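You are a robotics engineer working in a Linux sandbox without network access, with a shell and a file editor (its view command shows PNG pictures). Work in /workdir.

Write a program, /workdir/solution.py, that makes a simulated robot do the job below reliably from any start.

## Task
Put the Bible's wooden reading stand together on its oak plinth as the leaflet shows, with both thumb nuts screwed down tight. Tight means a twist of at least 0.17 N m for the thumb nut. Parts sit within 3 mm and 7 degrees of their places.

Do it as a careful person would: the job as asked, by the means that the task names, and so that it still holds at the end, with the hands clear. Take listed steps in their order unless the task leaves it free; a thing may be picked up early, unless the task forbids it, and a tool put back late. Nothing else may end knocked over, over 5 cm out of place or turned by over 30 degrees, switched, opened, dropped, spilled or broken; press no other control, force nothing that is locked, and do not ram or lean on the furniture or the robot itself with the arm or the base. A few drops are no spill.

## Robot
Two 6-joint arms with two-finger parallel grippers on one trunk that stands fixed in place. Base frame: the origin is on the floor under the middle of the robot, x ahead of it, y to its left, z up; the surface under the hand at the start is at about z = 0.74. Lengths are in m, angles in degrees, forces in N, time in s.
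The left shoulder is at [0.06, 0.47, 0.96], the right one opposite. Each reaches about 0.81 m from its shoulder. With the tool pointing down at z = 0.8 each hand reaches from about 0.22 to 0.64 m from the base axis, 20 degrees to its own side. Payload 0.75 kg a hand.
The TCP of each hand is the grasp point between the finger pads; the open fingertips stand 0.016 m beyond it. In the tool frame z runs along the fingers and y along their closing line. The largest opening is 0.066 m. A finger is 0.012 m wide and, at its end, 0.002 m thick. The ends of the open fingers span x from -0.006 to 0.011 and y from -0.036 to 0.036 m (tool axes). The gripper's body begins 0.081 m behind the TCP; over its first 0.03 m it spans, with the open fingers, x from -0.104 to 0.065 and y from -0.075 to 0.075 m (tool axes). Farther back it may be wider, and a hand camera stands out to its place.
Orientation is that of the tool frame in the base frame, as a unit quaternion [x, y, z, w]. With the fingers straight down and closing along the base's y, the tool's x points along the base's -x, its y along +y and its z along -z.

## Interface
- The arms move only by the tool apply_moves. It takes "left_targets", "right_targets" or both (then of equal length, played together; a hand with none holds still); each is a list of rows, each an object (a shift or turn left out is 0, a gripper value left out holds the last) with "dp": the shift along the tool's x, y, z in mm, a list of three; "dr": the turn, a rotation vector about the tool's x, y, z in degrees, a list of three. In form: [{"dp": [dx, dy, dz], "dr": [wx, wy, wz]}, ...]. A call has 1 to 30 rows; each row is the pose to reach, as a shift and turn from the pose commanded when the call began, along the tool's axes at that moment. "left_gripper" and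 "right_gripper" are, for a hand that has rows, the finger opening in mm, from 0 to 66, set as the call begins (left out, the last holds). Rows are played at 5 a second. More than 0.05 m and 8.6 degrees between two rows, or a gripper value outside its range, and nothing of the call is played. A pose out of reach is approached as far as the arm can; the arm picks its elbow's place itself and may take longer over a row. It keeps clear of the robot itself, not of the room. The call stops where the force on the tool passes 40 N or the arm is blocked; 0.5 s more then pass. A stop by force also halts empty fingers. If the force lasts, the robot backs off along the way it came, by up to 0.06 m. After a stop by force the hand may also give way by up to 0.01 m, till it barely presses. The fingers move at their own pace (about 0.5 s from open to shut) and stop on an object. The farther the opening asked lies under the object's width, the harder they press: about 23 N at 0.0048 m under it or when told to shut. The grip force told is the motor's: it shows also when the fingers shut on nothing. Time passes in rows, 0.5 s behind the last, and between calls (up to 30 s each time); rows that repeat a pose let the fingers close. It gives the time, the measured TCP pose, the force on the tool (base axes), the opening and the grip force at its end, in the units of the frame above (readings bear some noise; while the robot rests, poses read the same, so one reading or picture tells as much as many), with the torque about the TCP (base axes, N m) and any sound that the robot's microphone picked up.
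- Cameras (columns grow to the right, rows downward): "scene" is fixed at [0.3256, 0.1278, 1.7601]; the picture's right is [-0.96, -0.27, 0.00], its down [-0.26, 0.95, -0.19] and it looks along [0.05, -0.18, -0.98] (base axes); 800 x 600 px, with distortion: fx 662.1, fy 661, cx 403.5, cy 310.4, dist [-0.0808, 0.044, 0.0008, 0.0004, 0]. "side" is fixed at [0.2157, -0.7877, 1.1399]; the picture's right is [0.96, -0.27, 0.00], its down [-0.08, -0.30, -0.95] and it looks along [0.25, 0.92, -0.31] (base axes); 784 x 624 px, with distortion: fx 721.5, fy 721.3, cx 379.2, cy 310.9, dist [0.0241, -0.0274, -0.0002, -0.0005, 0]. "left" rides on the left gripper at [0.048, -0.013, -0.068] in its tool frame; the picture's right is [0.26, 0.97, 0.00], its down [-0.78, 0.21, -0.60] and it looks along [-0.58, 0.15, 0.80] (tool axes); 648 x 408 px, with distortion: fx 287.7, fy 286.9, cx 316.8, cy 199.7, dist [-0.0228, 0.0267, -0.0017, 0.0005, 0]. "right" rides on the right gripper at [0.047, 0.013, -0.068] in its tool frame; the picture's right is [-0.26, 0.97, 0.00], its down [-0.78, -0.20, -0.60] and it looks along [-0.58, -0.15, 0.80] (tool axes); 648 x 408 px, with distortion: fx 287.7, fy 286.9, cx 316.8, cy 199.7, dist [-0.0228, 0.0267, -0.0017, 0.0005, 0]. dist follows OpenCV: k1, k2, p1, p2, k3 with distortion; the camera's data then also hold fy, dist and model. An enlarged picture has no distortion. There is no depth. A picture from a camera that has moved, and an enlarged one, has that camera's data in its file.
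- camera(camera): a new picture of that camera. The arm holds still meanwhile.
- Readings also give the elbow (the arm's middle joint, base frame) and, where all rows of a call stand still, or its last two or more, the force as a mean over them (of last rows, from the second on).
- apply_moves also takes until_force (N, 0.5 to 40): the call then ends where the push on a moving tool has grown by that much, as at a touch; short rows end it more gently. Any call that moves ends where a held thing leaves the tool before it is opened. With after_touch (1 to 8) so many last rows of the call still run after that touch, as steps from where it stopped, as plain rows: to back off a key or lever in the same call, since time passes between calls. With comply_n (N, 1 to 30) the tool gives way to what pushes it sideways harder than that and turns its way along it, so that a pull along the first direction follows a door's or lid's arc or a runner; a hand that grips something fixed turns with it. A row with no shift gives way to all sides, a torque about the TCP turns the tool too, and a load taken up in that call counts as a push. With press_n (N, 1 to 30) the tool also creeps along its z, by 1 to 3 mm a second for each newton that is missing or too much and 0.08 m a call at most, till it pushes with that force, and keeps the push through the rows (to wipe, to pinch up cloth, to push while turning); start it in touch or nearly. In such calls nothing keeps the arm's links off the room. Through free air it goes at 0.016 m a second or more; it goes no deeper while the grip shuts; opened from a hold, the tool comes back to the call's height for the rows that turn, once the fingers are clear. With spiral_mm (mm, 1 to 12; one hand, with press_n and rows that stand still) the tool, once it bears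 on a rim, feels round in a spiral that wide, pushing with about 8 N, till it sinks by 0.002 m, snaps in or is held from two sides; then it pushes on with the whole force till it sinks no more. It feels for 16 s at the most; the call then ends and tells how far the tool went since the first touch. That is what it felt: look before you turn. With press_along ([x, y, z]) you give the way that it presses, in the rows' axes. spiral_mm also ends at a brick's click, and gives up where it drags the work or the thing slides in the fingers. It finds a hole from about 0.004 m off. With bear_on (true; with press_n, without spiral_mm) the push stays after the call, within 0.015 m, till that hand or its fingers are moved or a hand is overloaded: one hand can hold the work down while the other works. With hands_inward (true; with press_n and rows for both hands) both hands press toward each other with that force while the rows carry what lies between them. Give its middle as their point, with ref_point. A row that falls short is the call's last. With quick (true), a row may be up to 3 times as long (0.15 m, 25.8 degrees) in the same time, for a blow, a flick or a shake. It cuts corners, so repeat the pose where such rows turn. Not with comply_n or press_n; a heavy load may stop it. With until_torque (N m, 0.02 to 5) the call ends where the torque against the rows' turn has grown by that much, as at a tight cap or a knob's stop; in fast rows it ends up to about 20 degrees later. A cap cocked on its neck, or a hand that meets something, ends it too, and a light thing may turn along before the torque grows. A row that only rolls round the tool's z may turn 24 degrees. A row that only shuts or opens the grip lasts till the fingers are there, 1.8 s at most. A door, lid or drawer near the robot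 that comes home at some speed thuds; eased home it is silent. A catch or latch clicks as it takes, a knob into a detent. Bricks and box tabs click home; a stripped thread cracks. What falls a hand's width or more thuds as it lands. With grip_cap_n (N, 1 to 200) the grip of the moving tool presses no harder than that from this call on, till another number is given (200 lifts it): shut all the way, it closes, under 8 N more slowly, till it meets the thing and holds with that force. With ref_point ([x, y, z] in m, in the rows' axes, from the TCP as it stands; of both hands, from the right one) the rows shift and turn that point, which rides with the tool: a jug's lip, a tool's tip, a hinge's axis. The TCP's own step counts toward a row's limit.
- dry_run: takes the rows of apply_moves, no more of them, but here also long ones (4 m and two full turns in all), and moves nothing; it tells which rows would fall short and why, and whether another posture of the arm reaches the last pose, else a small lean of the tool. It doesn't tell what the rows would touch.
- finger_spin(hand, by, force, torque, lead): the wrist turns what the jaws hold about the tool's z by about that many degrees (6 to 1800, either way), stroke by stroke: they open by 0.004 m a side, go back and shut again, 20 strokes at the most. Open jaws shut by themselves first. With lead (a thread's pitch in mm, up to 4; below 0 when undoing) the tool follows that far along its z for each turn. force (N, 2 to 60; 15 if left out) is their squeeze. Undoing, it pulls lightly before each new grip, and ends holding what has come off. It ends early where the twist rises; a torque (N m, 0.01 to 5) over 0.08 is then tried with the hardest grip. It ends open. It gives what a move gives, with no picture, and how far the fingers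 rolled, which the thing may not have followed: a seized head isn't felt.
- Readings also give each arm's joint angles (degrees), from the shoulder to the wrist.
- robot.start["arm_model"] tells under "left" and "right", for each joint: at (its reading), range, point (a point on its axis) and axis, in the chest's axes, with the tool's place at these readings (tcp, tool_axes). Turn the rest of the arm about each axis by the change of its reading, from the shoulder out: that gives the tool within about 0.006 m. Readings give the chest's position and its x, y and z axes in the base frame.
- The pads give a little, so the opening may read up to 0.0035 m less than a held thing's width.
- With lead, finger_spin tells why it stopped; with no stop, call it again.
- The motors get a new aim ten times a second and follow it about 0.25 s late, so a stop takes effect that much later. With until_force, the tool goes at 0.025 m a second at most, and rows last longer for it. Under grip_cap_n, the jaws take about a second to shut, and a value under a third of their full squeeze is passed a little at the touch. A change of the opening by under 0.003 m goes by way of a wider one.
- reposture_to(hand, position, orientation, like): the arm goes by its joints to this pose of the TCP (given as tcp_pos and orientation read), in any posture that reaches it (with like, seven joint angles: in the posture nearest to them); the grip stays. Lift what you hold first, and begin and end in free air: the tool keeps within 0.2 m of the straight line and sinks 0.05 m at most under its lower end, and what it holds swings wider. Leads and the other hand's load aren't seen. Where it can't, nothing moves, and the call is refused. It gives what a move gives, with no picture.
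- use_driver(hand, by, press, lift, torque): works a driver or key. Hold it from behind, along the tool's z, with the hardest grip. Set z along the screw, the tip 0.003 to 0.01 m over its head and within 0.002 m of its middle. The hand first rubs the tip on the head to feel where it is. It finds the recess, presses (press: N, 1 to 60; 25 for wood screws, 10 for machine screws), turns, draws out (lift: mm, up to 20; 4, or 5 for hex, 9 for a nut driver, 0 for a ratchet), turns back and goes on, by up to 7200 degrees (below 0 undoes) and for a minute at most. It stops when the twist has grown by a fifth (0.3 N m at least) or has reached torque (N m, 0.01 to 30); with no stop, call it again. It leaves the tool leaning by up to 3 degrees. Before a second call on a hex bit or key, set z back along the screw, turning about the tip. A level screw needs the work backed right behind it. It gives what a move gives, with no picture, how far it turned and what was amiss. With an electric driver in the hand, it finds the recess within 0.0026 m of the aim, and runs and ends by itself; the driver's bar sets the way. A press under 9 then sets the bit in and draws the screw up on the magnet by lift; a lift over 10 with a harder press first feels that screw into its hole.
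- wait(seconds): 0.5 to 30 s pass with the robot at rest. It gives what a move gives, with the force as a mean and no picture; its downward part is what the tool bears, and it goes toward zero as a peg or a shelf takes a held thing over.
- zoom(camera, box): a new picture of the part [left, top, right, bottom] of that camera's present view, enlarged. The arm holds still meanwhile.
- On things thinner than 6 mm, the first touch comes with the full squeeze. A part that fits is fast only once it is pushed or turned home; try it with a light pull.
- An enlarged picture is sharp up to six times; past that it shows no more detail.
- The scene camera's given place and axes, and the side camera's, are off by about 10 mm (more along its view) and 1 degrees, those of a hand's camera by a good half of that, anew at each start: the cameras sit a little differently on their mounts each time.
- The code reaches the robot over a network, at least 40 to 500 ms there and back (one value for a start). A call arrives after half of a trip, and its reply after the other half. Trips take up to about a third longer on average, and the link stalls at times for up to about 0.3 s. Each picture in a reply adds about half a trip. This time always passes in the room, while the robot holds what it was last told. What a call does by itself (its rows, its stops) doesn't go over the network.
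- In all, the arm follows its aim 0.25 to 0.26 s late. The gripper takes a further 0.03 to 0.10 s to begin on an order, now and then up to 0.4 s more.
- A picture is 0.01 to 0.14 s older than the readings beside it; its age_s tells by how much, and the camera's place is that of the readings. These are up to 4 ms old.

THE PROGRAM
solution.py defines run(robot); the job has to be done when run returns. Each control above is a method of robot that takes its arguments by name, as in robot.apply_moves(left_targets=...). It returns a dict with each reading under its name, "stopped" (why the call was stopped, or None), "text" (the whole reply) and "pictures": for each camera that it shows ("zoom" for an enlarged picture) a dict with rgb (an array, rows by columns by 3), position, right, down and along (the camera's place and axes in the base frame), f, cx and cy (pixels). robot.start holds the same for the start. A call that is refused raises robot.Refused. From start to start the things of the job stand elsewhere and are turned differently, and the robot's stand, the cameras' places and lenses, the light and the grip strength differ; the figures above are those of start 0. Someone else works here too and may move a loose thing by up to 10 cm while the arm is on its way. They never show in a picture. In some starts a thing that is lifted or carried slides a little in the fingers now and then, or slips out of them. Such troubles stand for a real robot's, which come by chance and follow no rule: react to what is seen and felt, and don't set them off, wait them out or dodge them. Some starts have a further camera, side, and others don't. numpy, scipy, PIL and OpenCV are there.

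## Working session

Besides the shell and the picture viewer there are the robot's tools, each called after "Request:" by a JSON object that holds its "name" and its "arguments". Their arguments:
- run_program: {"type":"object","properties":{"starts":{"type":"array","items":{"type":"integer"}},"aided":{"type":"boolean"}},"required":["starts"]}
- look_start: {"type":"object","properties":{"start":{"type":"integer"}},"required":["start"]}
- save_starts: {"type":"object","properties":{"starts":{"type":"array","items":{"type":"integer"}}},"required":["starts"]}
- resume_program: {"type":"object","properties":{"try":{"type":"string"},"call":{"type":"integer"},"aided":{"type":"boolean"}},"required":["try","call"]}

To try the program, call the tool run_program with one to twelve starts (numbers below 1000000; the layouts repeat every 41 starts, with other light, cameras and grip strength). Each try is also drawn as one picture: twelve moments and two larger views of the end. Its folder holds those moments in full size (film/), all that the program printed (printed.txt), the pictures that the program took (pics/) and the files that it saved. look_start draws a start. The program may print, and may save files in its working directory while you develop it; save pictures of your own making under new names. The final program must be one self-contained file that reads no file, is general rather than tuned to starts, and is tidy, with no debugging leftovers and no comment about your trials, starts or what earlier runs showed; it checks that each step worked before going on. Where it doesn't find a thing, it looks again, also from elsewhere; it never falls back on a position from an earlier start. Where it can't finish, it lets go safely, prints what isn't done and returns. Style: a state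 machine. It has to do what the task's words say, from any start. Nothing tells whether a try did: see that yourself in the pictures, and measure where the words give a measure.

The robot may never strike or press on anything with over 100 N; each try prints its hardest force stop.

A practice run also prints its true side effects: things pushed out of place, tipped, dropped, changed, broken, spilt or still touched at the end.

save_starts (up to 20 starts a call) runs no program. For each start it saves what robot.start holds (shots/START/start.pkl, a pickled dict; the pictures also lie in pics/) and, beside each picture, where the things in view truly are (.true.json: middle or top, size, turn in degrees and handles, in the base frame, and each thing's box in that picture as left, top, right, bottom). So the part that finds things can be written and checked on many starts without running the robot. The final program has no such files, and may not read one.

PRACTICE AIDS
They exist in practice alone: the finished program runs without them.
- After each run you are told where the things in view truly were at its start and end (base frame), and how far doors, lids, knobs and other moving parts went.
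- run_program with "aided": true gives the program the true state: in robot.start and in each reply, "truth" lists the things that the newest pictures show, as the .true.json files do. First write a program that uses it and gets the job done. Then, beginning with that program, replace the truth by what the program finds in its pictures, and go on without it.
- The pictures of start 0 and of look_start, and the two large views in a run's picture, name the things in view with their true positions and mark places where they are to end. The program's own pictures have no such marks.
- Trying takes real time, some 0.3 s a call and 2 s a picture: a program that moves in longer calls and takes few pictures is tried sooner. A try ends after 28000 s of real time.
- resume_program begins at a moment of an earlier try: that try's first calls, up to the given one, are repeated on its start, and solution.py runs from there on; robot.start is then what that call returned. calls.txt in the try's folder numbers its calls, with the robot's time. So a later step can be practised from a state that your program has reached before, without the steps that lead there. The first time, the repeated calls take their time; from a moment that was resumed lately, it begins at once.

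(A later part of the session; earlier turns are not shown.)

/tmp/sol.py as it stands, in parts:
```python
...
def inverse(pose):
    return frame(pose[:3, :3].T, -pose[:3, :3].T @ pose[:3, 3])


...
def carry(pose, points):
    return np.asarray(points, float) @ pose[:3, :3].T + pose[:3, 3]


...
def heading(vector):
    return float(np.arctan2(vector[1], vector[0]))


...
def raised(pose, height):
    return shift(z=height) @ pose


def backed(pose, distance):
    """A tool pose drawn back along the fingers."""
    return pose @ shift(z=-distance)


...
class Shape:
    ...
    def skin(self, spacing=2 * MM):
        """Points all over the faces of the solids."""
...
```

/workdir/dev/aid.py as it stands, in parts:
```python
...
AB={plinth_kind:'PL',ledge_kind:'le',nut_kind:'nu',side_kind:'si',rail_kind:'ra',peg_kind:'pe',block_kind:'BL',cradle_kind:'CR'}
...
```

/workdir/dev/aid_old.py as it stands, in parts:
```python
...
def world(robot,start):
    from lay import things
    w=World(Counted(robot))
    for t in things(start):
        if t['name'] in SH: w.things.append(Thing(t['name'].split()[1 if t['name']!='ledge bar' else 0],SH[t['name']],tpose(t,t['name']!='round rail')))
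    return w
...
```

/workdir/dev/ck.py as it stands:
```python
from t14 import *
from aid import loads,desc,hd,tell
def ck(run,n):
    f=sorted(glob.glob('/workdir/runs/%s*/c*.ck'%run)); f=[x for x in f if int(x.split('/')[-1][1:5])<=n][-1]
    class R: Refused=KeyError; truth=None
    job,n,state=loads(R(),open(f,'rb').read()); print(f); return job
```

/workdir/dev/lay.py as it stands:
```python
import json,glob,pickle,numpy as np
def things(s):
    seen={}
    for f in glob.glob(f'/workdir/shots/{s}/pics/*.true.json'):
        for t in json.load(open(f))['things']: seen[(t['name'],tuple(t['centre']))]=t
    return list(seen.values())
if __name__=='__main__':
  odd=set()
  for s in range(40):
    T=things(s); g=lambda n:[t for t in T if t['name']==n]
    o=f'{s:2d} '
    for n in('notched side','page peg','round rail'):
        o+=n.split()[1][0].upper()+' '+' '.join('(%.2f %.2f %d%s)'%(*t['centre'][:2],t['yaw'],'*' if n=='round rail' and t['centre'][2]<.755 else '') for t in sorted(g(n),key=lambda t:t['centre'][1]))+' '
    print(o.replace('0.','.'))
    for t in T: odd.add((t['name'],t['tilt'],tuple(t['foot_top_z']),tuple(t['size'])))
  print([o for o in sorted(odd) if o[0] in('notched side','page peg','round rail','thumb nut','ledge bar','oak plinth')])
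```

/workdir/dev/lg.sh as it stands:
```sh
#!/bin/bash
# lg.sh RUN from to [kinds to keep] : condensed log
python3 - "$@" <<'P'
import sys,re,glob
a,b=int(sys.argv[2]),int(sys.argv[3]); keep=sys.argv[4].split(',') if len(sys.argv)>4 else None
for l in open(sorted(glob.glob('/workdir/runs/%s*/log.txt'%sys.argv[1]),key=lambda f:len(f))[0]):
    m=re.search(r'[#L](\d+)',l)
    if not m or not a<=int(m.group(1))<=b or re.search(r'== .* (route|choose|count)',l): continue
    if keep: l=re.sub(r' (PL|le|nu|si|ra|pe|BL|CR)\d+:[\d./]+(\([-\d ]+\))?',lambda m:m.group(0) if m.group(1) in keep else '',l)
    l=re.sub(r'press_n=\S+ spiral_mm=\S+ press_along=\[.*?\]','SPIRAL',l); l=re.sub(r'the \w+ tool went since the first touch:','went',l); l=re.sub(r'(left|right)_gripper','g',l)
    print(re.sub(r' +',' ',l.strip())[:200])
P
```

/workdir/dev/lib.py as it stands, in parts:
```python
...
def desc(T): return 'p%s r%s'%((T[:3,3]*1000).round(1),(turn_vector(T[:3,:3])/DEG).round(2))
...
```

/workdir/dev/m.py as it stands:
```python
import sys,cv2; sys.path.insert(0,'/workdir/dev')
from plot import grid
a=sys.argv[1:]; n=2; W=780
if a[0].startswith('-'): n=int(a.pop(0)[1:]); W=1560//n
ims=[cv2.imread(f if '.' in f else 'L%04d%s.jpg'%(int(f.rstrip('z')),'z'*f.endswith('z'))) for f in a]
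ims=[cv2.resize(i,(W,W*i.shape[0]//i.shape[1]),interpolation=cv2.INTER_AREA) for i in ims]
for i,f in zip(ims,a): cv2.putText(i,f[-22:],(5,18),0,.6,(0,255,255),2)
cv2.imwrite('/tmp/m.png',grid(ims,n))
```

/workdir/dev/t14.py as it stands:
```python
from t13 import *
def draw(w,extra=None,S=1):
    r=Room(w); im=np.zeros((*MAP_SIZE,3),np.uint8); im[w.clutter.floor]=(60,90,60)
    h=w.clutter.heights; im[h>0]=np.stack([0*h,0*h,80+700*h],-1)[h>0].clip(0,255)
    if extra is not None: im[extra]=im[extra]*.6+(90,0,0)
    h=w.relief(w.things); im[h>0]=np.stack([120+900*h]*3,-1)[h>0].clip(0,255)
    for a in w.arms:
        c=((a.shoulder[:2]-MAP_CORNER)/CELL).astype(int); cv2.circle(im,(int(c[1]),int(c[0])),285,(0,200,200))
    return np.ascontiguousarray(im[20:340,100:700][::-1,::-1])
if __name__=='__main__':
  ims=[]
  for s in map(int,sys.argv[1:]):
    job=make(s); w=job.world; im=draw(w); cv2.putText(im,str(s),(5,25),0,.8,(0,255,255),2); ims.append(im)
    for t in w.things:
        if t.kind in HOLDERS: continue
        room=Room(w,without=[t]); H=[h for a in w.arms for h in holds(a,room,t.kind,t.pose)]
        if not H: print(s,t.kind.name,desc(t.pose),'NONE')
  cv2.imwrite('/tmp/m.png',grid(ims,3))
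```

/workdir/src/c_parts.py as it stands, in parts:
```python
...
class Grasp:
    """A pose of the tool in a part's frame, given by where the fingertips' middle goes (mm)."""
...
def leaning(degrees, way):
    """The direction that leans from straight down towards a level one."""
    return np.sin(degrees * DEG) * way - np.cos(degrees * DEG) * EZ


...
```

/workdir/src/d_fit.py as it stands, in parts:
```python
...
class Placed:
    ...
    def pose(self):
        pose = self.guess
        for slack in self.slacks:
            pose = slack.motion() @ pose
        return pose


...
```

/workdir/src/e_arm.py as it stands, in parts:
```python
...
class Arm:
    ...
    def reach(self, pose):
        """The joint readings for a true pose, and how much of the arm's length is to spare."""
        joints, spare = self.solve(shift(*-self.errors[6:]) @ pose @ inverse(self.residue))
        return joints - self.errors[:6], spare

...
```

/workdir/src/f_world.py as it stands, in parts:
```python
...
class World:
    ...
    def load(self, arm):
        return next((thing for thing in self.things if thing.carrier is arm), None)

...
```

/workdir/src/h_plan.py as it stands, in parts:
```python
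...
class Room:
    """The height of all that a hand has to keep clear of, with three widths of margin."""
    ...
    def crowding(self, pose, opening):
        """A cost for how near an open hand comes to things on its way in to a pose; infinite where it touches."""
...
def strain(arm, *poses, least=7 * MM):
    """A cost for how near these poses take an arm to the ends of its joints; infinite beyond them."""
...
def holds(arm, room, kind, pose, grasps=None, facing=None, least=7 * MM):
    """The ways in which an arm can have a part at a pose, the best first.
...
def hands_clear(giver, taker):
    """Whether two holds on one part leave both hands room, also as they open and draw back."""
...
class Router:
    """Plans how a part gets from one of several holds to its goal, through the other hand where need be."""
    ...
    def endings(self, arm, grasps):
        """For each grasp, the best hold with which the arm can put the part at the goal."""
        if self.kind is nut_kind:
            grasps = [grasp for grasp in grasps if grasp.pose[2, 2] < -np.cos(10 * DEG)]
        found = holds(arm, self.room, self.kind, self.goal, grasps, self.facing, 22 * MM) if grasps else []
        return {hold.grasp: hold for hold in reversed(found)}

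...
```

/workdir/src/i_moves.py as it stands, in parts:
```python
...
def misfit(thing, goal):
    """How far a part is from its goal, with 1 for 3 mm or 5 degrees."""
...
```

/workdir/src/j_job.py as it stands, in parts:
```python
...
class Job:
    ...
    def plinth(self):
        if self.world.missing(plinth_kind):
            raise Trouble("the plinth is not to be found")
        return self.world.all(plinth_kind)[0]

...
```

```bash
cd /workdir/dev; cat > /tmp/t.py <<'E'
from ck import *
job=ck('037_start21',640); w=job.world
p=job.part
R=Router(w,p,job.plinth.pose@job.goal)
def grasp(height, depth, tilt, cost=0):
    way = leaning(tilt, EX)
    g=Grasp(height * EZ + depth * way, way, EY, 12.8, cost + abs(abs(tilt) - 25) / 50 + (tilt > 0) / 2, room=8); g.name='%s%d'%('b' if height<30 else 'h',tilt); return g
tl=(-90,-75,-66,-58,-48,-35,-20,0,20,35,48,58,66,75,90)
G=[grasp(22.5,6,t) for t in tl]+[grasp(51.5,5,t) for t in tl]
for q in w.all(peg_kind):
    print('start',sorted({h.grasp.name for h in holds(w.left,Room(w,without=[q]),peg_kind,q.pose,G)}))
print('end',[g.name for g in R.endings(w.right,G)])
for a in G:
    print('%5s'%a.name,' '.join(b.name for b in G if any(hands_clear(Hold(0,w.left,a,np.eye(4)),Hold(0,w.right,b,way)) for way in peg_kind.alike[::2])))
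E
./py /tmp/t.py
```

```text
/workdir/runs/037_start21/c0640_unblock.ck
start ['b-20', 'b-35', 'b35', 'b48', 'h-20', 'h-35', 'h-48', 'h35', 'h48', 'h58', 'h66']
start ['b-20', 'b-35', 'b20', 'b35', 'b48', 'h-20', 'h-35', 'h-48', 'h20', 'h35', 'h48', 'h58', 'h66']
end ['h48', 'h66', 'b20', 'h35', 'h58', 'h20', 'b35', 'h-35', 'b-20', 'b-35', 'h-58', 'b0', 'h0', 'h-20', 'h-48']
 b-90 h-90 h-75 h-66 h-58 h-48 h-35 h-20 h0 h20 h35 h48 h58 h66 h75 h90
 b-75 h-90 h-75 h-66 h-58 h-48 h-35 h-20 h0 h20 h35 h48 h58 h66 h75 h90
 b-66 h-90 h-75 h-66 h-58 h-48 h-35 h-20 h0 h20 h35 h48 h58 h66 h75 h90
 b-58 h-90 h-75 h-66 h-58 h-48 h-35 h-20 h20 h35 h48 h58 h66 h75 h90
 b-48 h-90 h-75 h-66 h-58 h-48 h-35 h-20 h35 h48 h58 h66 h75 h90
 b-35 
 b-20 
   b0 
  b20 
  b35 
  b48 
  b58 h-90 h-75 h-66 h-58 h-48 h-35 h48 h58 h66 h75 h90
  b66 h-90 h-75 h-66 h-58 h-48 h-35 h35 h48 h58 h66 h75 h90
  b75 h-90 h-75 h-66 h-58 h-48 h-35 h-20 h35 h48 h58 h66 h75 h90
  b90 h-90 h-75 h-66 h-58 h-48 h-35 h-20 h0 h20 h35 h48 h58 h66 h75 h90
 h-90 b-90 b-75 b-66 b-58 b-48 b58 b66 b75 b90
 h-75 b-90 b-75 b-66 b-58 b-48 b58 b66 b75 b90
 h-66 b-90 b-75 b-66 b-58 b-48 b58 b66 b75 b90
 h-58 b-90 b-75 b-66 b-58 b-48 b58 b66 b75 b90
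 h-48 b-90 b-75 b-66 b-58 b-48 b58 b66 b75 b90
 h-35 b-90 b-75 b-66 b-58 b-48 b58 b66 b75 b90
 h-20 b-90 b-75 b-66 b-58 b75 b90
   h0 b-90 b-75 b-66 b90
  h20 b-90 b-75 b-66 b-58 b90
  h35 b-90 b-75 b-66 b-58 b-48 b66 b75 b90
  h48 b-90 b-75 b-66 b-58 b-48 b58 b66 b75 b90
  h58 b-90 b-75 b-66 b-58 b-48 b58 b66 b75 b90
  h66 b-90 b-75 b-66 b-58 b-48 b58 b66 b75 b90
  h75 b-90 b-75 b-66 b-58 b-48 b58 b66 b75 b90
  h90 b-90 b-75 b-66 b-58 b-48 b58 b66 b75 b90
```

```bash
cd /workdir/dev; cat > /tmp/t.py <<'E'
from ck import *
job=ck('037_start21',640); w=job.world
p=job.part
R=Router(w,p,job.plinth.pose@job.goal)
def grasp(height, depth, tilt, cost=0):
    way = leaning(tilt, EX)
    g=Grasp(height * EZ + depth * way, way, EY, 12.8, cost + abs(abs(tilt) - 25) / 50 + (tilt > 0) / 2, room=8); g.name='%s%d'%('b' if height<30 else 'h',tilt); return g
for arm,pose,room,least in [(w.left,q.pose,Room(w,without=[q]),7*MM) for q in w.all(peg_kind)]+[(w.right,R.goal,R.room,22*MM)]:
  for g in (grasp(22.5,6,58),grasp(22.5,6,-48),grasp(22.5,6,66)):
    out=[]
    for way in peg_kind.alike:
        tool=pose@way@g.pose; j,sp=arm.reach(tool); s=strain(arm,tool,raised(tool,.037),backed(tool,.06),least=least)
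        if sp>0: out.append('%d:%s/%s(%d,%d)'%(heading(tool[:3,2])/DEG,'%.1f'%s,'%.1f'%room.crowding(tool,g.opening),room.gap(carry(tool,PALM.skin(12*MM)),NEAR)/MM,j[4]/DEG))
    print(arm.name,g.name,' '.join(out))
cv2.imwrite('/tmp/m.png',cv2.resize(draw(w,job.keep_free),None,fx=2,fy=2))
E
./py /tmp/t.py
```

```text
/workdir/runs/037_start21/c0640_unblock.ck
left b58 -90:inf/inf(-45,64) -75:0.4/inf(-45,45) -60:0.2/inf(-11,29) -45:0.9/inf(-12,17) -30:inf/inf(10,13) -15:0.6/inf(8,21) 0:0.0/inf(6,35) 14:0.8/inf(6,51)
left b-48 -90:inf/inf(-111,64) -75:0.3/inf(-111,44) -60:0.3/inf(-89,27) -45:inf/inf(-67,11) -30:inf/inf(-1,3) -15:0.8/inf(-3,17) 0:0.0/inf(-21,33) 14:1.0/inf(-15,51)
left b66 -90:inf/inf(-63,66) -75:0.6/inf(-63,48) -60:0.0/inf(-38,36) -45:0.5/inf(-28,28) -30:inf/inf(-2,25) -15:0.3/inf(-8,30) 0:0.1/inf(-8,40) 14:inf/inf(-13,54)
left b58 -90:0.1/inf(-33,56) -75:0.0/inf(-33,41) -60:0.2/inf(-3,29) -45:0.8/inf(10,21) -30:inf/0.6(19,20) -15:0.4/inf(-1,27) 0:0.0/inf(-1,38) 14:0.0/inf(-1,53) 29:inf/1.1(14,70) -105:inf/inf(-23,74)
left b-48 -105:inf/inf(-108,71) -90:0.0/inf(-108,53) -75:0.0/inf(-98,37) -60:0.5/inf(-85,22) -45:inf/inf(-28,8) -30:inf/inf(0,7) -15:0.6/inf(0,20) 0:0.0/inf(-21,34) 14:0.0/inf(-21,50) 29:1.4/inf(-16,67)
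left b66 -90:0.4/inf(-51,60) -75:0.0/inf(-51,47) -60:0.0/inf(-30,38) -45:0.9/inf(-16,33) -30:inf/inf(5,32) -15:0.4/inf(-16,36) 0:0.0/inf(-16,45) 14:0.2/inf(-16,57) 29:inf/inf(0,73) -105:inf/inf(-43,77)
right b58 90:0.0/inf(4,76) 105:0.0/inf(-33,90) 120:inf/inf(-29,106) -104:inf/inf(-2,117) -89:inf/inf(-28,98) -74:0.0/inf(-38,83) -59:0.0/inf(-62,70) -44:0.0/inf(-82,58) -29:0.0/inf(-90,49) -14:0.4/inf(-94,42) 0:inf/inf(-93,39) 15:inf/inf(-96,38) 30:0.5/inf(-96,40) 45:0.0/inf(-79,45) 60:0.0/inf(-61,53) 75:0.0/inf(-27,64)
right b-48 -89:0.3/inf(-32,91) -74:0.0/inf(-71,77) -59:0.0/inf(-102,64) -44:0.0/inf(-114,51) -29:0.0/inf(-114,40) -14:0.2/inf(-106,30) 0:0.7/inf(-95,24) 15:inf/inf(-131,22) 30:0.5/inf(-124,26) 45:0.0/inf(-87,34) 60:0.0/inf(-51,45) 75:0.0/inf(-22,57) 90:0.0/inf(5,70) 105:0.0/inf(-57,83) 120:inf/inf(-57,98) 135:inf/inf(-44,116) -104:inf/inf(-32,106)
right b66 90:0.0/inf(-15,82) 105:0.9/inf(-50,96) 120:inf/inf(-47,113) -89:inf/inf(-40,104) -74:0.0/inf(-59,89) -59:0.0/inf(-75,76) -44:0.0/inf(-99,65) -29:0.3/inf(-105,57) -14:0.9/inf(-107,53) 0:inf/inf(-106,52) 15:inf/inf(-114,52) 30:0.9/inf(-114,52) 45:0.3/inf(-93,54) 60:0.0/inf(-72,60) 75:0.0/inf(-36,70)
```

View /tmp/m.png

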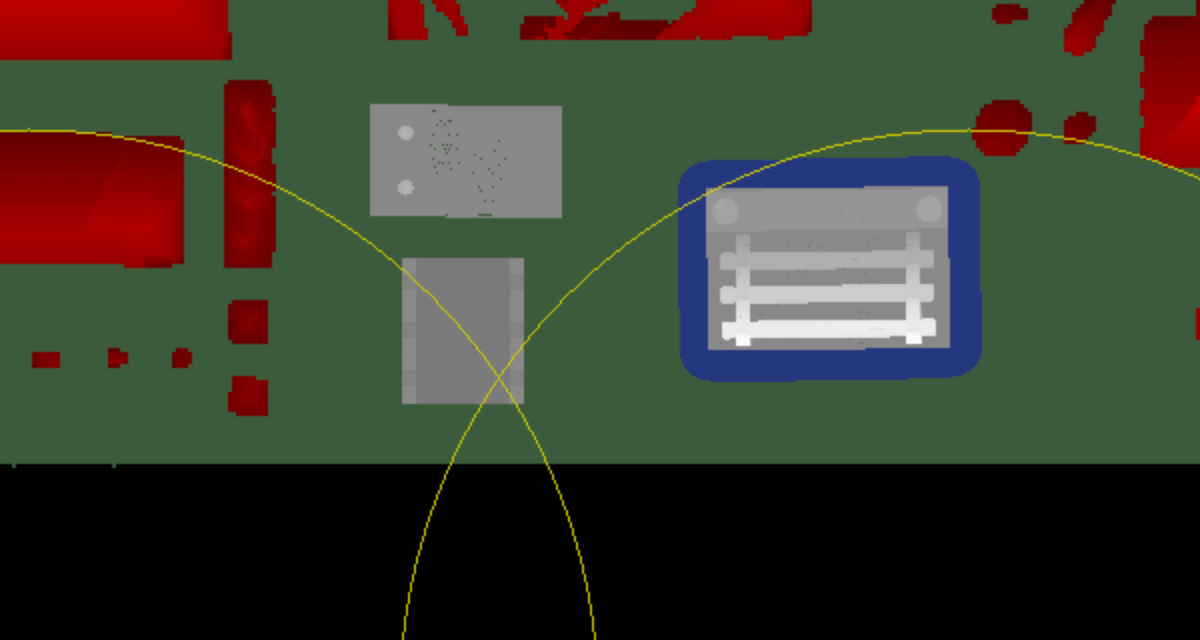

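```bash
cd /workdir/dev; cat > /tmp/t.py <<'E'
from ck import *
job=ck('037_start21',640); w=job.world
R=Router(w,job.part,job.plinth.pose@job.goal)
def grasp(height, depth, tilt, cost=0,room=8):
    way = leaning(tilt, EX)
    g=Grasp(height * EZ + depth * way, way, EY, 12.8, cost + abs(abs(tilt) - 25) / 50 + (tilt > 0) / 2, room=room); g.name='%d/%d/%d'%(height,depth,tilt); return g
H=[grasp(h,d,t) for h,d in((51.5,5),(52.5,3)) for t in (-58,-48,-35,-20,0,20,35,48,58)]
E=R.endings(w.right,H); print([g.name for g in E])
for h,d in ((22.5,6),(21,3.5),(18,3.5),(18,5),(25,3.5)):
  for t in (-44,-40,-35,44,48,52,55):
    a=grasp(h,d,t)
    st=[len(holds(w.left,Room(w,without=[q]),peg_kind,q.pose,[a])) for q in w.all(peg_kind)]
    print('%9s'%a.name,st,len(R.endings(w.right,[a])),' '.join(b.name for b in E if any(hands_clear(Hold(0,w.left,a,np.eye(4)),Hold(0,w.right,b,way)) for way in peg_kind.alike[::2])))
E
./py /tmp/t.py; grep -h "hand_over pe" ../runs/03[4-7]*/log.txt | sed 's/.*hand_over pe//' | sed 's/ c[0-9.]*//g' | sort | uniq -c | sort -rn | head -20
```

```text
/workdir/runs/037_start21/c0640_unblock.ck
['51/5/48', '52/3/48', '51/5/35', '52/3/35', '52/3/-48', '51/5/58', '51/5/20', '52/3/58', '52/3/20', '51/5/-35', '52/3/-35', '51/5/-58', '51/5/0', '51/5/-20', '52/3/-20', '52/3/0', '52/3/-58', '51/5/-48']
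 22/6/-44 [0, 1] 0 52/3/48 52/3/35 52/3/-48 51/5/58 52/3/58 52/3/-35 51/5/-58 52/3/-58
 22/6/-40 [0, 1] 0 52/3/48 52/3/-48 52/3/58 52/3/-58
 22/6/-35 [1, 6] 1 
  22/6/44 [1, 4] 0 
  22/6/48 [1, 4] 0 52/3/58 52/3/-58
  22/6/52 [1, 3] 0 52/3/-48 52/3/58 52/3/-58
  22/6/55 [1, 0] 0 51/5/48 52/3/48 52/3/-48 51/5/58 52/3/58 51/5/-58 52/3/-58 51/5/-48
 21/3/-44 [0, 1] 0 51/5/48 52/3/48 51/5/35 52/3/35 52/3/-48 51/5/58 52/3/58 51/5/-35 52/3/-35 51/5/-58 52/3/-58 51/5/-48
 21/3/-40 [0, 1] 1 52/3/48 52/3/35 52/3/-48 52/3/58 52/3/-35 52/3/-58
 21/3/-35 [1, 6] 1 
  21/3/44 [1, 4] 0 
  21/3/48 [1, 4] 0 52/3/-48 52/3/58 52/3/-58
  21/3/52 [1, 4] 0 52/3/-48 51/5/58 52/3/58 51/5/-58 52/3/-58 51/5/-48
  21/3/55 [1, 0] 0 51/5/48 52/3/48 52/3/-48 51/5/58 52/3/58 51/5/-58 52/3/-58 51/5/-48
 18/3/-44 [0, 0] 0 51/5/48 52/3/48 51/5/35 52/3/35 52/3/-48 51/5/58 52/3/58 51/5/-35 52/3/-35 51/5/-58 52/3/-58 51/5/-48
 18/3/-40 [0, 0] 0 51/5/48 52/3/48 52/3/35 52/3/-48 51/5/58 52/3/58 52/3/-35 51/5/-58 52/3/-58 51/5/-48
 18/3/-35 [0, 0] 0 52/3/58 52/3/-58
  18/3/44 [0, 0] 0 52/3/-58
  18/3/48 [0, 0] 0 52/3/-48 51/5/58 52/3/58 51/5/-58 52/3/-58
  18/3/52 [0, 0] 0 52/3/48 52/3/-48 51/5/58 52/3/58 51/5/-58 52/3/-58 51/5/-48
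  18/3/55 [0, 0] 0 51/5/48 52/3/48 52/3/-48 51/5/58 52/3/58 51/5/-58 52/3/-58 51/5/-48
 18/5/-44 [0, 0] 0 51/5/48 52/3/48 51/5/35 52/3/35 52/3/-48 51/5/58 52/3/58 51/5/-35 52/3/-35 51/5/-58 52/3/-58 51/5/-48
 18/5/-40 [0, 0] 0 51/5/48 52/3/48 52/3/35 52/3/-48 51/5/58 52/3/58 52/3/-35 51/5/-58 52/3/-58 51/5/-48
 18/5/-35 [0, 0] 0 52/3/58 52/3/-58
  18/5/44 [0, 0] 0 52/3/-58
  18/5/48 [0, 0] 0 52/3/-48 51/5/58 52/3/58 51/5/-58 52/3/-58
  18/5/52 [0, 0] 0 52/3/48 52/3/-48 51/5/58 52/3/58 51/5/-58 52/3/-58 51/5/-48
  18/5/55 [0, 0] 0 51/5/48 52/3/48 52/3/-48 51/5/58 52/3/58 51/5/-58 52/3/-58 51/5/-48
 25/3/-44 [0, 1] 1 52/3/48 52/3/35 52/3/-48 52/3/58 52/3/-35 52/3/-58
 25/3/-40 [0, 1] 1 52/3/58 52/3/-58
 25/3/-35 [1, 6] 1 
  25/3/44 [1, 4] 1 
  25/3/48 [1, 4] 1 52/3/58 52/3/-58
  25/3/52 [1, 4] 1 52/3/-48 52/3/58 52/3/-58
  25/3/55 [1, 0] 0 52/3/48 52/3/-48 51/5/58 52/3/58 52/3/-35 51/5/-58 52/3/-58 51/5/-48
      1  r[3 0 24 t48] at p[400.2  -0.3 885.7] r[ -4.67  -5.1  -89.63]
      1  r[3 0 24 t48] at p[400.1  -0.5 835.8] r[ -5.51  -5.52 -89.87]
      1  r[3 0 24 t48] at p[400.   -2.9 887.7] r[-5.08  5.04 89.92]
      1  r[1 0 54 t19] at p[390.1  19.2 843.9] r[ 45.39 -17.81  97.2 ]
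      1  r[1 0 54 t19] at p[390.1  19.  894.6] r[ 45.85 -18.11  96.59]
      1  r[1 0 54 t19] at p[390.   18.5 893.4] r[ 45.58 -17.88  96.84]
      1  r[1 0 53 t35] at p[400.1  10.9 887.2] r[ 10.07   9.83 -89.42]
      1  r[1 0 53 t35] at p[400.1  10.  886.5] r[  8.87   8.65 -89.53]
      1  r[1 0 53 t35] at p[400.1   9.7 886.1] r[  8.72   8.43 -89.48]
      1  r[1 0 53 t35] at p[400.   10.1 886.5] r[  9.03   9.03 -89.67]
      1  r[1 0 53 t35] at p[400.   10.  886.3] r[  9.23   9.21 -89.64]
      1  r[1 0 23 t48] at p[400.2  -2.2 831.4] r[ -4.83  -5.19 -89.67]
      1  r[1 0 23 t48] at p[400.   -4.9 837.5] r[-5.27  5.19 89.94]
      1  r[1 0 23 t48] at p[400.   -4.5 837.1] r[-4.85  4.81 89.93]
      1  r[1 0 23 t48] at p[400.   -4.4 886.6] r[-5.12  5.07 89.93]
      1  r[1 0 23 t48] at p[400.   -4.3 887.6] r[-5.07  5.06 89.9 ]
      1  r[1 0 23 t48] at p[400.   -4.2 838.4] r[-5.    4.78 90.05]
      1  r[1 0 23 t48] at p[400.   -3.7 886.9] r[-4.86  4.78 89.96]
      1  r[1 0 23 t48] at p[399.9  -5.5 837.7] r[-5.24  5.15 89.95]
      1  r[1 0 23 t48] at p[399.9  -5.3 837.6] r[-5.03  4.94 89.95]
```

```bash
cd /workdir/dev; cat t13.py; echo ------; cat t18.py; echo -----; sed -n 1,1p t14.py; ./lg.sh 037_start14 335 470 PL,si | cut -c1-200 | grep -v "^L[0-9]* S" | head -120
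```

```text
from aid import *
from lay import things
import time
KD={'oak plinth':plinth_kind,**{k.name:k for k in(ledge_kind,nut_kind,side_kind,rail_kind,peg_kind,block_kind,cradle_kind)}}
class Rb:
    Refused=KeyError
    def __init__(s,st): s.start=st
    def camera(s,camera): return {'pictures':s.start['pictures']}
def make(s):
    st=pickle.load(open(f'/workdir/shots/{s}/start.pkl','rb')); job=Job(Rb(st)); w=job.world
    for t in things(s):
        if t['name'] in KD: w.add(KD[t['name']],tpose(t,t['name']!='round rail'))
    if not w.all(block_kind):
        sd=max(w.all(side_kind),key=lambda t:-t.pose[1,3]); w.add(block_kind,sd.pose@shift(-.065,0,-.006))
    for t in w.things:
        if t.kind in(side_kind,peg_kind): t.attach(w.all(block_kind)[0],IN_SEAT)
        if t.kind is rail_kind and t.pose[2,3]>.755 and w.all(cradle_kind): t.attach(w.all(cradle_kind)[0],IN_SEAT)
    v=w.scene_view(); sl=Slack(v.pose[:3,3],10,1); v.slacks=[sl]; fit([(v,[Body(t.shape,t.pose) for t in w.things]+w.hiding())],30)
    w.clutter.carve(v,w.things,[])
    X,Y=CELL_PLACES[...,0],CELL_PLACES[...,1]; edge=X[w.clutter.floor].min()
    m=(X>edge+.01)&(((X<.53)&(Y<.29))|((X<.66)&(Y>-.3)&(Y<.29)))
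    w.clutter.floor|=m; w.clutter.heights[m]=0; w.clutter.heights[(Y>.29)&(X<.68)]=np.minimum(w.clutter.heights[(Y>.29)&(X<.68)],.09)*((Y>.34)[(Y>.29)&(X<.68)])
    return job
def hd(h):
    return '%s[%s t%d c%.1f]'%(h.arm.name[0],' '.join('%d'%x for x in carry(h.grasp.pose,(.0035,0,.008))/MM),np.degrees(np.arccos(-h.grasp.pose[2,2])),h.cost)
if __name__=='__main__':
  for s in map(int,sys.argv[1:]):
    job=make(s); w=job.world; st=job.make_way; o=''; T0=time.time()
    if any(w.missing(k) for k in NEEDED): print(s,'missing',[k.name for k in NEEDED if w.missing(k)]); continue
    try:
      for it in range(150):
        n=st.__name__; p=job.part; t0=time.time()
        if n=='slide': job.plinth.put(job.way[1][-1]); o+=' SLIDE%s'%(job.plinth.pose[:2,3].round(2)); st=job.make_way
        elif n=='approach': h=job.plan.hold; p.carrier,p.local=h.arm,inverse(h.grasp.pose); h.arm.grasp=h.grasp; h.arm.joints=h.arm.joints_for(frame(DOWN,(.35,.3*h.arm.side,1))); o+='\n   %s %s'%(p.kind.name.split()[-1 if p.kind is not ledge_kind else 0],hd(h)); st=job.route
        elif n=='hand_over': h=job.plan.taker; p.carrier,p.local=h.arm,inverse(h.grasp.pose); h.arm.grasp=h.grasp; o+=' >%s %.1f'%(hd(h),job.plan.cost); st=job.route
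        elif n=='lay_down': p.carrier,p.local=None,job.spot; o+=' lay%s'%job.spot[:2,3].round(2); st=job.make_way
        elif n=='insert': p.carrier,p.local=job.plinth,STEPS[job.step][1]; job.seated[job.step]=p; o+=' in %.1f'%job.plan.cost; st=job.choose
        elif n=='inspect': break
        else: st=st()
        if time.time()-t0>3: o+=' (%s %.0fs)'%(n,time.time()-t0)
    except Trouble as e: o+=' TROUBLE %s'%e
    print(s,'%.0fs'%(time.time()-T0),o if len(sys.argv)<5 else ' '.join(x if 'TROUBLE' in x or 'SLIDE' in x else x.split()[0]+':'+''.join(c[0] for c in x.replace('>',' ').split() if c[:2] in('l[','r['))+('_' if 'lay' in x else '') for x in o.split('\n') if x.strip()))
------
"""offline planner from the checkpoint after a real survey"""
from t14 import *
from aid import loads
def walk(job,st=None,verbose=False):
    w=job.world; st=st or job.make_way; o=''; T0=time.time()
    for t in w.things: t.__dict__.setdefault('sized_up',False)
    job.__dict__.setdefault('unblockings',0)
    job.look_round=lambda p: out.append('LOOKROUND')
    out=[]
    try:
      for it in range(200):
        n=st.__name__; p=job.part; t0=time.time()
        if n=='slide': job.plinth.put(job.way[1][-1]); o+='\n   SLIDE%s'%(job.plinth.pose[:2,3].round(2)); st=job.make_way
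        elif n=='approach': h=job.plan.hold; p.carrier,p.local=h.arm,inverse(h.grasp.pose); h.arm.grasp=h.grasp; h.arm.joints=h.arm.joints_for(frame(DOWN,(.35,.3*h.arm.side,1))); o+='\n   %s %s'%(AB[p.kind],hd(h)); st=job.route
        elif n=='hand_over': h=job.plan.taker; p.carrier,p.local=h.arm,inverse(h.grasp.pose); h.arm.grasp=h.grasp; o+=' >%s %.1f'%(hd(h),job.plan.cost); st=job.route
        elif n=='lay_down': p.carrier,p.local=None,job.spot; o+=' lay%s'%job.spot[:2,3].round(2); st=job.make_way
        elif n=='insert': p.carrier,p.local=job.plinth,STEPS[job.step][1]; job.seated[job.step]=p; o+=' in %.1f'%job.plan.cost; job.progress(); st=job.choose
        elif n in('screw','check'): job.seated[job.step]=p; st=job.choose
        elif n=='inspect': break
        else:
            if n=='unblock': o+='\n   UNBLOCK:%s'%AB[p.kind]
            st=st()
            if out: o+='\n   '+out.pop()
        if time.time()-t0>5: o+=' (%s %.0fs)'%(n,time.time()-t0)
    except Trouble as e: o+='\n TROUBLE %s %s'%(e,job.part and job.part.pose[:3,3].round(3))
    return '%.0fs '%(time.time()-T0)+(o if verbose else ' '.join(x.strip() if x.split()[0][:2].isupper() else x.split()[0]+':'+''.join(c[0] for c in x.replace('>',' ').split() if c[:2] in('l[','r['))+('_' if 'lay' in x else '') for x in o.split('\n') if x.strip()))
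if __name__=='__main__':
  V='-v' in sys.argv
  for run in [a for a in sys.argv[1:] if a!='-v']:
    run,_,n=run.partition(':')
    for d in sorted(glob.glob('/workdir/runs/%s*'%run)):
        f=sorted(glob.glob(d+'/c*.ck')); f=[x for x in f if int(x.split('/')[-1][1:5])<=int(n)][-1] if n else [x for x in f if 'make_way' in x][0]
        class R: Refused=KeyError; truth=None
        job,_,state=loads(R(),open(f,'rb').read()); w=job.world
        print(d.split('/')[-1],[k.name for k in NEEDED if w.missing(k)] or '',walk(job,verbose=V),flush=True)
-----
from t13 import *
#335 580s n11 l [424.4 64.9 948.7] F[ 8 -7 -4] o32.3 tz0.09
#336 581s n2 r [429.8 -47.6 907.5] F[-6 -4 1] o11.5 tz-0.12 g=0.0
#337 583s n7 l [ 426.1 64.3 1061.3] F[-13 11 -8] o32.3 tz0.04
#338 588s n19 l [ 340.5 568. 1033.7] F[10 4 1] o32.3 tz0.06
L339 r ok 1.8s si204:0.86/1.0(-26 9 0) si55:0.85/1.0(-25 11 -0) HOLD p[ 0.2 42.7 105.6] r[121.81 120.81 -13.14]
== #339 588s/897s insert si
#340 594s n21 r [ 411.1 -381.7 907.8] F[11 3 -3] o11.5 tz-0.04
#341 595s n3 r [ 408.7 -383.6 886.2] F[1 0 4] o11.5 tz-0.08
L343 r ok 6.1s PL438:0.86/1.0(-30 9 0) si83:0.75/1.0(-32 10 1) HOLD p[ -0. 41.6 104.3] r[122.07 121.18 -12.52]
#344 599s n3 r [ 410.8 -382.6 873. ] F[2 0 5] o11.5 tz0.03
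L346 r ok 3.0s PL420:0.86/1.0(-30 9 0) si80:0.70/1.0(-31 9 0) HOLD p[ 0.4 42.6 105.1] r[122. 120.76 -12.49]
#347 602s n2 r [ 410. -382.6 870.4] F[0 1 4] o11.5 tz0.08
#348 604s n2 r [ 410.4 -382.4 868.7] F[1 0 5] o11.5 tz0.06
#349 605s n2 r [ 409.9 -382.3 866.8] F[2 1 5] o11.5 tz0.09
#350 606s n2 r [ 409.3 -382.6 865. ] F[4 2 2] o11.5 tz-0.07
#351 607s n2 r [ 409. -383.8 864.7] F[-7 -1 0] o11.5 tz-0.08
#352 608s n2 r [ 409. -383.9 865.1] F[-8 -2 -1] o11.5 tz-0.03
#353 610s n4 r [ 411.2 -383.7 864.4] F[-2 0 3] o11.5 tz0.01
#354 612s n4 r [ 412. -382.9 862.6] F[0 1 7] o11.5 tz0.04
#355 613s n2 r [ 410.2 -383.3 862. ] F[-8 -2 -1] o11.5 tz0.09
#356 617s n2 r [ 410.4 -381.6 850.2] F[6 3 5] o11.5 tz-0.06 SPIRAL went [-0.0006, 0.0003, -0.0095] | stopped in row 2 (right hand): it sank and bears again, or is held from two sides
SINK #356 si True [-1.7 -1.1 13.1] [-2.1 1. -2.5]
#358 619s n2 r [ 410.7 -381.5 850.3] F[5 1 2] o11.5 tz-0.06
#359 620s n2 r [ 410.6 -381.6 850.3] F[ 4 2 -1] o31.5 tz-0.03 g=32.0
#360 622s n7 r [ 399.9 -378.3 898. ] F[ 0 0 -8] o31.5 tz0.05
L362 r ok 3.2s PL448:0.87/1.0(-30 9 0) si115:0.71/1.0(-32 10 1)
== #362 622s/942s check si
!! #362 TROUBLE the notched side does not sit in its place
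== #362 622s/942s recover si
#363 626s n3 r [ 399.9 -377.1 926. ] F[ 2 1 -8] o31.5 tz0.04
#364 629s n9 r [ 358.6 -585.7 1030.5] F[ 2 0 -6] o31.5 tz-0.01
== #364 629s/945s search si
#388 658s n14 l [384.4 190.3 999.6] F[-9 8 -4] o32.3 tz0.00
L389 l ok 1.3s
L390 l ok 1.6s
#391 671s n12 l [ 380.2 509.2 1000.6] F[12 1 2] o32.3 tz0.03
L392 l ok 1.1s
L393 l ok 1.0s
#394 678s n4 l [ 339.2 568.2 1029. ] F[ 4 0 -4] o32.3 tz0.03
#395 682s n16 r [ 382. -159.7 997.7] F[-11 -10 -5] o31.5 tz-0.01
L396 r ok 1.8s PL271:0.69/1.0(-30 9 0) si29:0.81/1.0(-25 8 0)
L397 r ok 3.2s PL267:0.69/1.0(-31 9 0) si29:0.84/1.0(-25 7 0)
#398 695s n10 r [ 333. -427.7 1004. ] F[11 1 3] o31.5 tz-0.01
L399 r ok 1.6s PL240:0.84/1.0(-31 8 0)
L400 r ok 1.7s PL238:0.85/1.0(-32 7 0)
#401 703s n11 r [ 247.7 -137.6 995.6] F[-6 -8 -2] o31.5 tz0.02
L402 r ok 1.6s PL166:0.93/0.9(-31 9 0)
L403 r ok 2.2s PL169:0.93/0.9(-31 9 0)
#404 717s n17 r [ 358.2 -588.5 1032.2] F[11 -4 1] o31.5 tz-0.04
#405 721s n16 l [255.8 141.3 998.4] F[-5 9 -1] o32.3 tz0.01
L406 l ok 1.4s
L407 l ok 1.6s
#408 732s n9 l [498.4 193.4 998.4] F[-17 10 -6] o32.3 tz-0.02
L409 l ok 0.9s si56:0.86/1.0(-25 8 0)
L410 l ok 1.3s si56:0.86/1.0(-25 8 0)
#411 746s n15 l [ 340.3 567.1 1032. ] F[10 2 2] o32.3 tz0.04
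#412 750s n15 r [ 495.8 -207.9 1001. ] F[-16 -9 -6] o31.5 tz0.00
L413 r ok 1.0s PL146:0.58/1.0(-31 10 0) si131:0.83/1.0(-25 9 0)
L414 r ok 1.5s PL146:0.58/1.0(-31 10 0) si132:0.83/1.0(-25 10 0)
== #414 750s/1119s make_way si
== #414 750s/1120s approach si r[0 -10 66 t36 c1.6]
#415 762s n28 r [495.8 -28.8 861.8] F[2 2 4] o31.5 tz-0.15 g=32.0
#416 763s n2 r [491.5 -20.7 857. ] F[-11 -12 3] o31.5 tz-0.13 g=32.0
L418 r ok 3.0s PL87:0.87/1.0(-30 9 0) si200:0.85/1.0(-25 8 0)
== #418 763s/1129s pick si
#419 766s n4 r [512.9 -18.1 828.7] F[-11 -12 4] o31.5 tz-0.18
L420 r ok 1.6s si78:0.86/1.0(-24 9 0)
#421 769s n3 r [524.7 -17. 818.2] F[-13 -15 3] o31.5 tz0.16
#422 770s n2 r [526.3 -14.8 816.3] F[-13 -16 3] o31.5 tz0.18
#423 771s n2 r [527.9 -12. 815.1] F[-10 -12 4] o31.5 tz-0.11
#424 772s n2 r [529.7 -12.7 815.3] F[-5 -5 2] o31.5 tz-0.19
#425 774s n2 r [530.4 -12.6 815.4] F[-4 -4 4] o11.5 tz-0.16 g=0.0
#426 776s n6 r [529.5 -14.8 833.5] F[ 2 2 -8] o11.5 tz0.14
L427 r ok 1.1s si61:0.88/1.0(-23 10 -1) HOLD p[ 0.4 -17.8 71.7] r[-106.09 -105.82 -35.24]
== #427 776s/1140s insert si
#428 778s n3 r [528.4 -16.6 858.2] F[ 7 8 -8] o11.5 tz0.03
#429 784s n28 r [ 511.4 -306.4 884.5] F[21 8 -4] o11.5 tz0.03
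#430 788s n13 r [ 472.6 -383.5 877.2] F[-4 2 1] o11.5 tz0.02
#431 789s n3 r [ 473.9 -382.4 856.8] F[0 2 5] o11.5 tz0.11
L433 r ok 4.0s PL401:0.82/1.0(-30 9 0) si190:0.78/1.0(-32 9 -0) si179:0.03/0.2(-57 -8 -78) HOLD p[ 0.3 -16.9 70. ] r[-107. -105.94 -33.63]
#434 793s n3 r [ 472.3 -379.5 842.9] F[3 3 5] o11.5 tz-0.07
L436 r ok 5.5s PL347:0.84/1.0(-30 9 0) si168:0.77/1.0(-31 9 -0) si200:0.09/0.4(-57 -8 -78) HOLD p[ 0.5 -17. 70.2] r[-106.34 -105.3 -33.02]
#437 797s n2 r [ 470.7 -379.3 840.1] F[-13 3 5] o11.8 tz-0.24
#438 798s n2 r [ 471.2 -379.1 837.9] F[-12 4 8] o11.8 tz-0.21
#439 799s n2 r [ 471.3 -379.5 836.5] F[-4 6 11] o12.0 tz-0.04
#440 801s n2 r [ 472. -379.7 834.1] F[ 3 8 11] o12.0 tz-0.04
#441 802s n2 r [ 471.9 -380.3 832.2] F[ 7 10 11] o12.2 tz-0.03
#442 803s n2 r [ 470.8 -382.6 831.2] F[-2 9 7] o12.6 tz-0.10
#443 805s n4 r [ 470.7 -383.1 831. ] F[ 1 8 13] o12.6 tz0.15
#444 806s n4 r [ 470.9 -383.5 830. ] F[ 0 9 18] o12.8 tz0.27
#445 808s n2 r [ 470.9 -383.7 829.8] F[-4 8 11] o12.8 tz0.16
#446 824s n2 r [ 475.9 -391.8 824.2] F[12 4 10] o11.3 tz0.03 SPIRAL went [0.0049, -0.0081, -0.0057]
SINK #446 si False [-0.8 2.8 13. ] [ 1.9 -8.5 6.6]
#447 826s n3 r [ 477.6 -403.2 829.2] F[15 1 -8] o11.3 tz-0.03
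#448 828s n5 r [ 472.8 -395.4 831.7] F[21 1 -7] o11.3 tz0.07
L450 r ok 4.4s PL345:0.83/1.0(-30 9 0) si172:0.62/1.0(-31 9 -1) si174:0.01/0.7(-52 79 -10) HOLD p[ 0.4 -18.2 65.1] r[-106.04 -105.39 -35.44]
#451 832s n2 r [ 472.2 -391.5 829.7] F[-16 -2 1] o11.3 tz0.02
#452 833s n2 r [ 472.5 -390.9 829.2] F[-16 -1 1] o11.3 tz-0.01
#453 834s n2 r [ 473. -390.1 827.9] F[-17 -1 2] o11.3 tz-0.08
#454 835s n2 r [ 472.5 -389.5 825.1] F[20 3 -6] o11.3 tz0.05
#455 836s n2 r [ 472.3 -388.9 826.4] F[19 2 -8] o11.3 tz0.02
#456 838s n2 r [ 471.1 -387.2 827.5] F[ 2 1 -7] o11.3 tz-0.03
#457 839s n4 r [ 474. -387.3 826.3] F[-4 -1 3] o11.3 tz-0.01
#458 841s n4 r [ 474.1 -387.8 824.7] F[-3 0 8] o11.3 tz-0.02
#459 842s n2 r [ 473.9 -387.9 824.6] F[-1 1 4] o11.3 tz0.01
#460 853s n2 r [ 469.4 -387.6 819.2] F[0 0 2] o11.3 tz0.03 SPIRAL went [-0.0045, -0.0001, -0.0054] | stopped in row 2 (right hand): it sank and bears again, or is held from two sides
SINK #460 si False [-1.2 1.1 14.3] [-5.4 0.2 6.8]
#461 854s n3 r [ 467.3 -387.6 828.9] F[ 2 0 -8] o11.3 tz-0.08
#462 856s n3 r [ 471. -387.4 831.8] F[21 2 -7] o11.3 tz0.10
L464 r ok 3.6s PL322:0.85/1.0(-30 9 0) si151:0.80/1.0(-32 9 0) si206:0.01/0.6(-52 79 -10) HOLD p[ 0.3 -19.6 61.9] r[-99.31 -99.33 -43.11]
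!! #464 TROUBLE the notched side has slid in the fingers
== #464 856s/1254s recover si
#465 860s n4 r [ 471.4 -388. 868.9] F[ 2 0 -8] o11.3 tz-0.01
#466 861s n2 r [ 471.9 -387.7 871.2] F[22 2 -6] o11.3 tz0.09
== #467 861s/1258s search si
```

```bash
cd /workdir/dev; cat > /tmp/t.py <<'E'
from aid import *
for n in (362,399,433,464):
    b,s,tr=pickle.load(open(sorted(glob.glob('/workdir/runs/037_start14/K%04d.pk'%n))[0],'rb'))
    print(n,[ {k:v for k,v in x.items() if k not in('box','name','size')} for x in tr if 'side' in x['name'] or 'plinth' in x['name']])
from ck import ck
job=ck('037_start14',362); p=job.part; print(desc(inverse(job.plinth.pose@STEPS[job.step][1])@p.pose),misfit(p,job.plinth.pose@STEPS[job.step][1]))
job=ck('037_start14',414); print([(AB[t.kind],desc(t.pose)) for t in job.world.things if t.kind in(side_kind,plinth_kind)])
E
./py /tmp/t.py; ./lg.sh 037_start14 364 388 PL,si | cut -c1-200; sed -n 80,95p aid.py; cd ../runs/037_start14; ls pics | grep "^3[678]" | grep png | tr '\n' ' '; python3 ../../dev/m.py -2 362 362z 399 436z
```

```text
362 [{'centre': [0.483, -0.305, 0.762], 'yaw': 83.0, 'tilt': 0, 'foot_top_z': [0.74, 0.784]}, {'centre': [0.455, -0.387, 0.824], 'yaw': 82.0, 'tilt': 8, 'foot_top_z': [0.747, 0.901]}, {'centre': [0.546, -0.003, 0.816], 'yaw': -80.0, 'tilt': 0, 'foot_top_z': [0.746, 0.886]}]
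399 [{'centre': [0.483, -0.305, 0.762], 'yaw': 83.0, 'tilt': 0, 'foot_top_z': [0.74, 0.784]}, {'centre': [0.455, -0.387, 0.824], 'yaw': 82.0, 'tilt': 8, 'foot_top_z': [0.747, 0.901]}, {'centre': [0.546, -0.003, 0.816], 'yaw': -80.0, 'tilt': 0, 'foot_top_z': [0.746, 0.886]}]
433 [{'centre': [0.483, -0.305, 0.762], 'yaw': 83.0, 'tilt': 0, 'foot_top_z': [0.74, 0.784]}, {'centre': [0.454, -0.398, 0.824], 'yaw': 83.0, 'tilt': 12, 'foot_top_z': [0.747, 0.901]}, {'centre': [0.456, -0.382, 0.855], 'yaw': 83.0, 'tilt': 2, 'foot_top_z': [0.784, 0.925]}]
464 [{'centre': [0.483, -0.307, 0.762], 'yaw': 83.0, 'tilt': 0, 'foot_top_z': [0.74, 0.784]}, {'centre': [0.449, -0.485, 0.756], 'yaw': -97.0, 'tilt': 99, 'foot_top_z': [0.739, 0.773]}, {'centre': [0.45, -0.387, 0.835], 'yaw': 83.0, 'tilt': 10, 'foot_top_z': [0.757, 0.914]}]
/workdir/runs/037_start14/c0362_recover.ck
p[  0.2 -11.6   9.2] r[-8.35 -0.11 -0.8 ] 2.7104673988152226
/workdir/runs/037_start14/c0414_make_way.ck
[('PL', 'p[ 452.1 -294.7  740. ] r[ 0.    0.   81.75]'), ('si', 'p[520.4   7.  746.2] r[ -0.01   0.56 -81.54]'), ('si', 'p[ 333.9 -436.6  746. ] r[-113.04  -25.76 -113.04]')]
#364 629s n9 r [ 358.6 -585.7 1030.5] F[ 2 0 -6] o31.5 tz-0.01
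== #364 629s/945s search si
L366 S ok 1.7s PL390:0.73/1.0(-30 9 0)
L367 S ok 3.6s PL46:0.87/1.0(-30 9 0) si181:0.88/1.0(-25 8 0)
L368 S ok 2.2s si110:0.87/1.0(-25 8 0)
L369 S ok 2.0s si16:0.89/0.9(-25 8 0)
L370 S ok 1.6s PL293:0.71/1.0(-30 9 0)
#388 658s n14 l [384.4 190.3 999.6] F[-9 8 -4] o32.3 tz0.00
        def camera(s,**k): return {'pictures':{c:dict(p,rgb=cv2.imdecode(p['rgb'],1)) for c,p in shots.pop(0).items()}}
        zoom=camera
    r=R(); r.n=n; w,arm,target,a,k=loads(r,before); PICS[0]=False; LOG[0]=sys.stdout
    if go: w.look(arm,target,*a,**k)
    return w,arm,target
def restore(robot,f):
    robot=Counted(robot)
    job,robot.n,state=loads(robot,open(glob.glob('/workdir/runs/%s*/c%04d*.ck'%(f[0],f[1]))[0],'rb').read())
    st=robot.start; robot.start=dict(st,pictures=pickle.load(open('/workdir/shots/0/start.pkl','rb'))['pictures']); fresh=Job(robot); robot.start=st
    for a in fresh.world.arms: a.told_mount=nominal_mount(a.side)
    for a,b in((job,fresh),(job.world,fresh.world),(job.hands,fresh.hands),*zip(job.world.arms,fresh.world.arms)):
        for k,v in b.__dict__.items(): a.__dict__.setdefault(k,v)
    for arm in job.world.arms:
        if arm.reply is None: arm.reply=robot.start
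        if arm.name+'_tcp_pos' in robot.start and length(arm.read[:3,3]-robot.start[arm.name+'_tcp_pos'])>.006: print('ARM DIFFERS'); arm.take(robot.start); arm.forget_command()
    return job,state
364_left.png 369_left.png 371_right.png 372_zoom.png 374_right.png 387_right.png 
```

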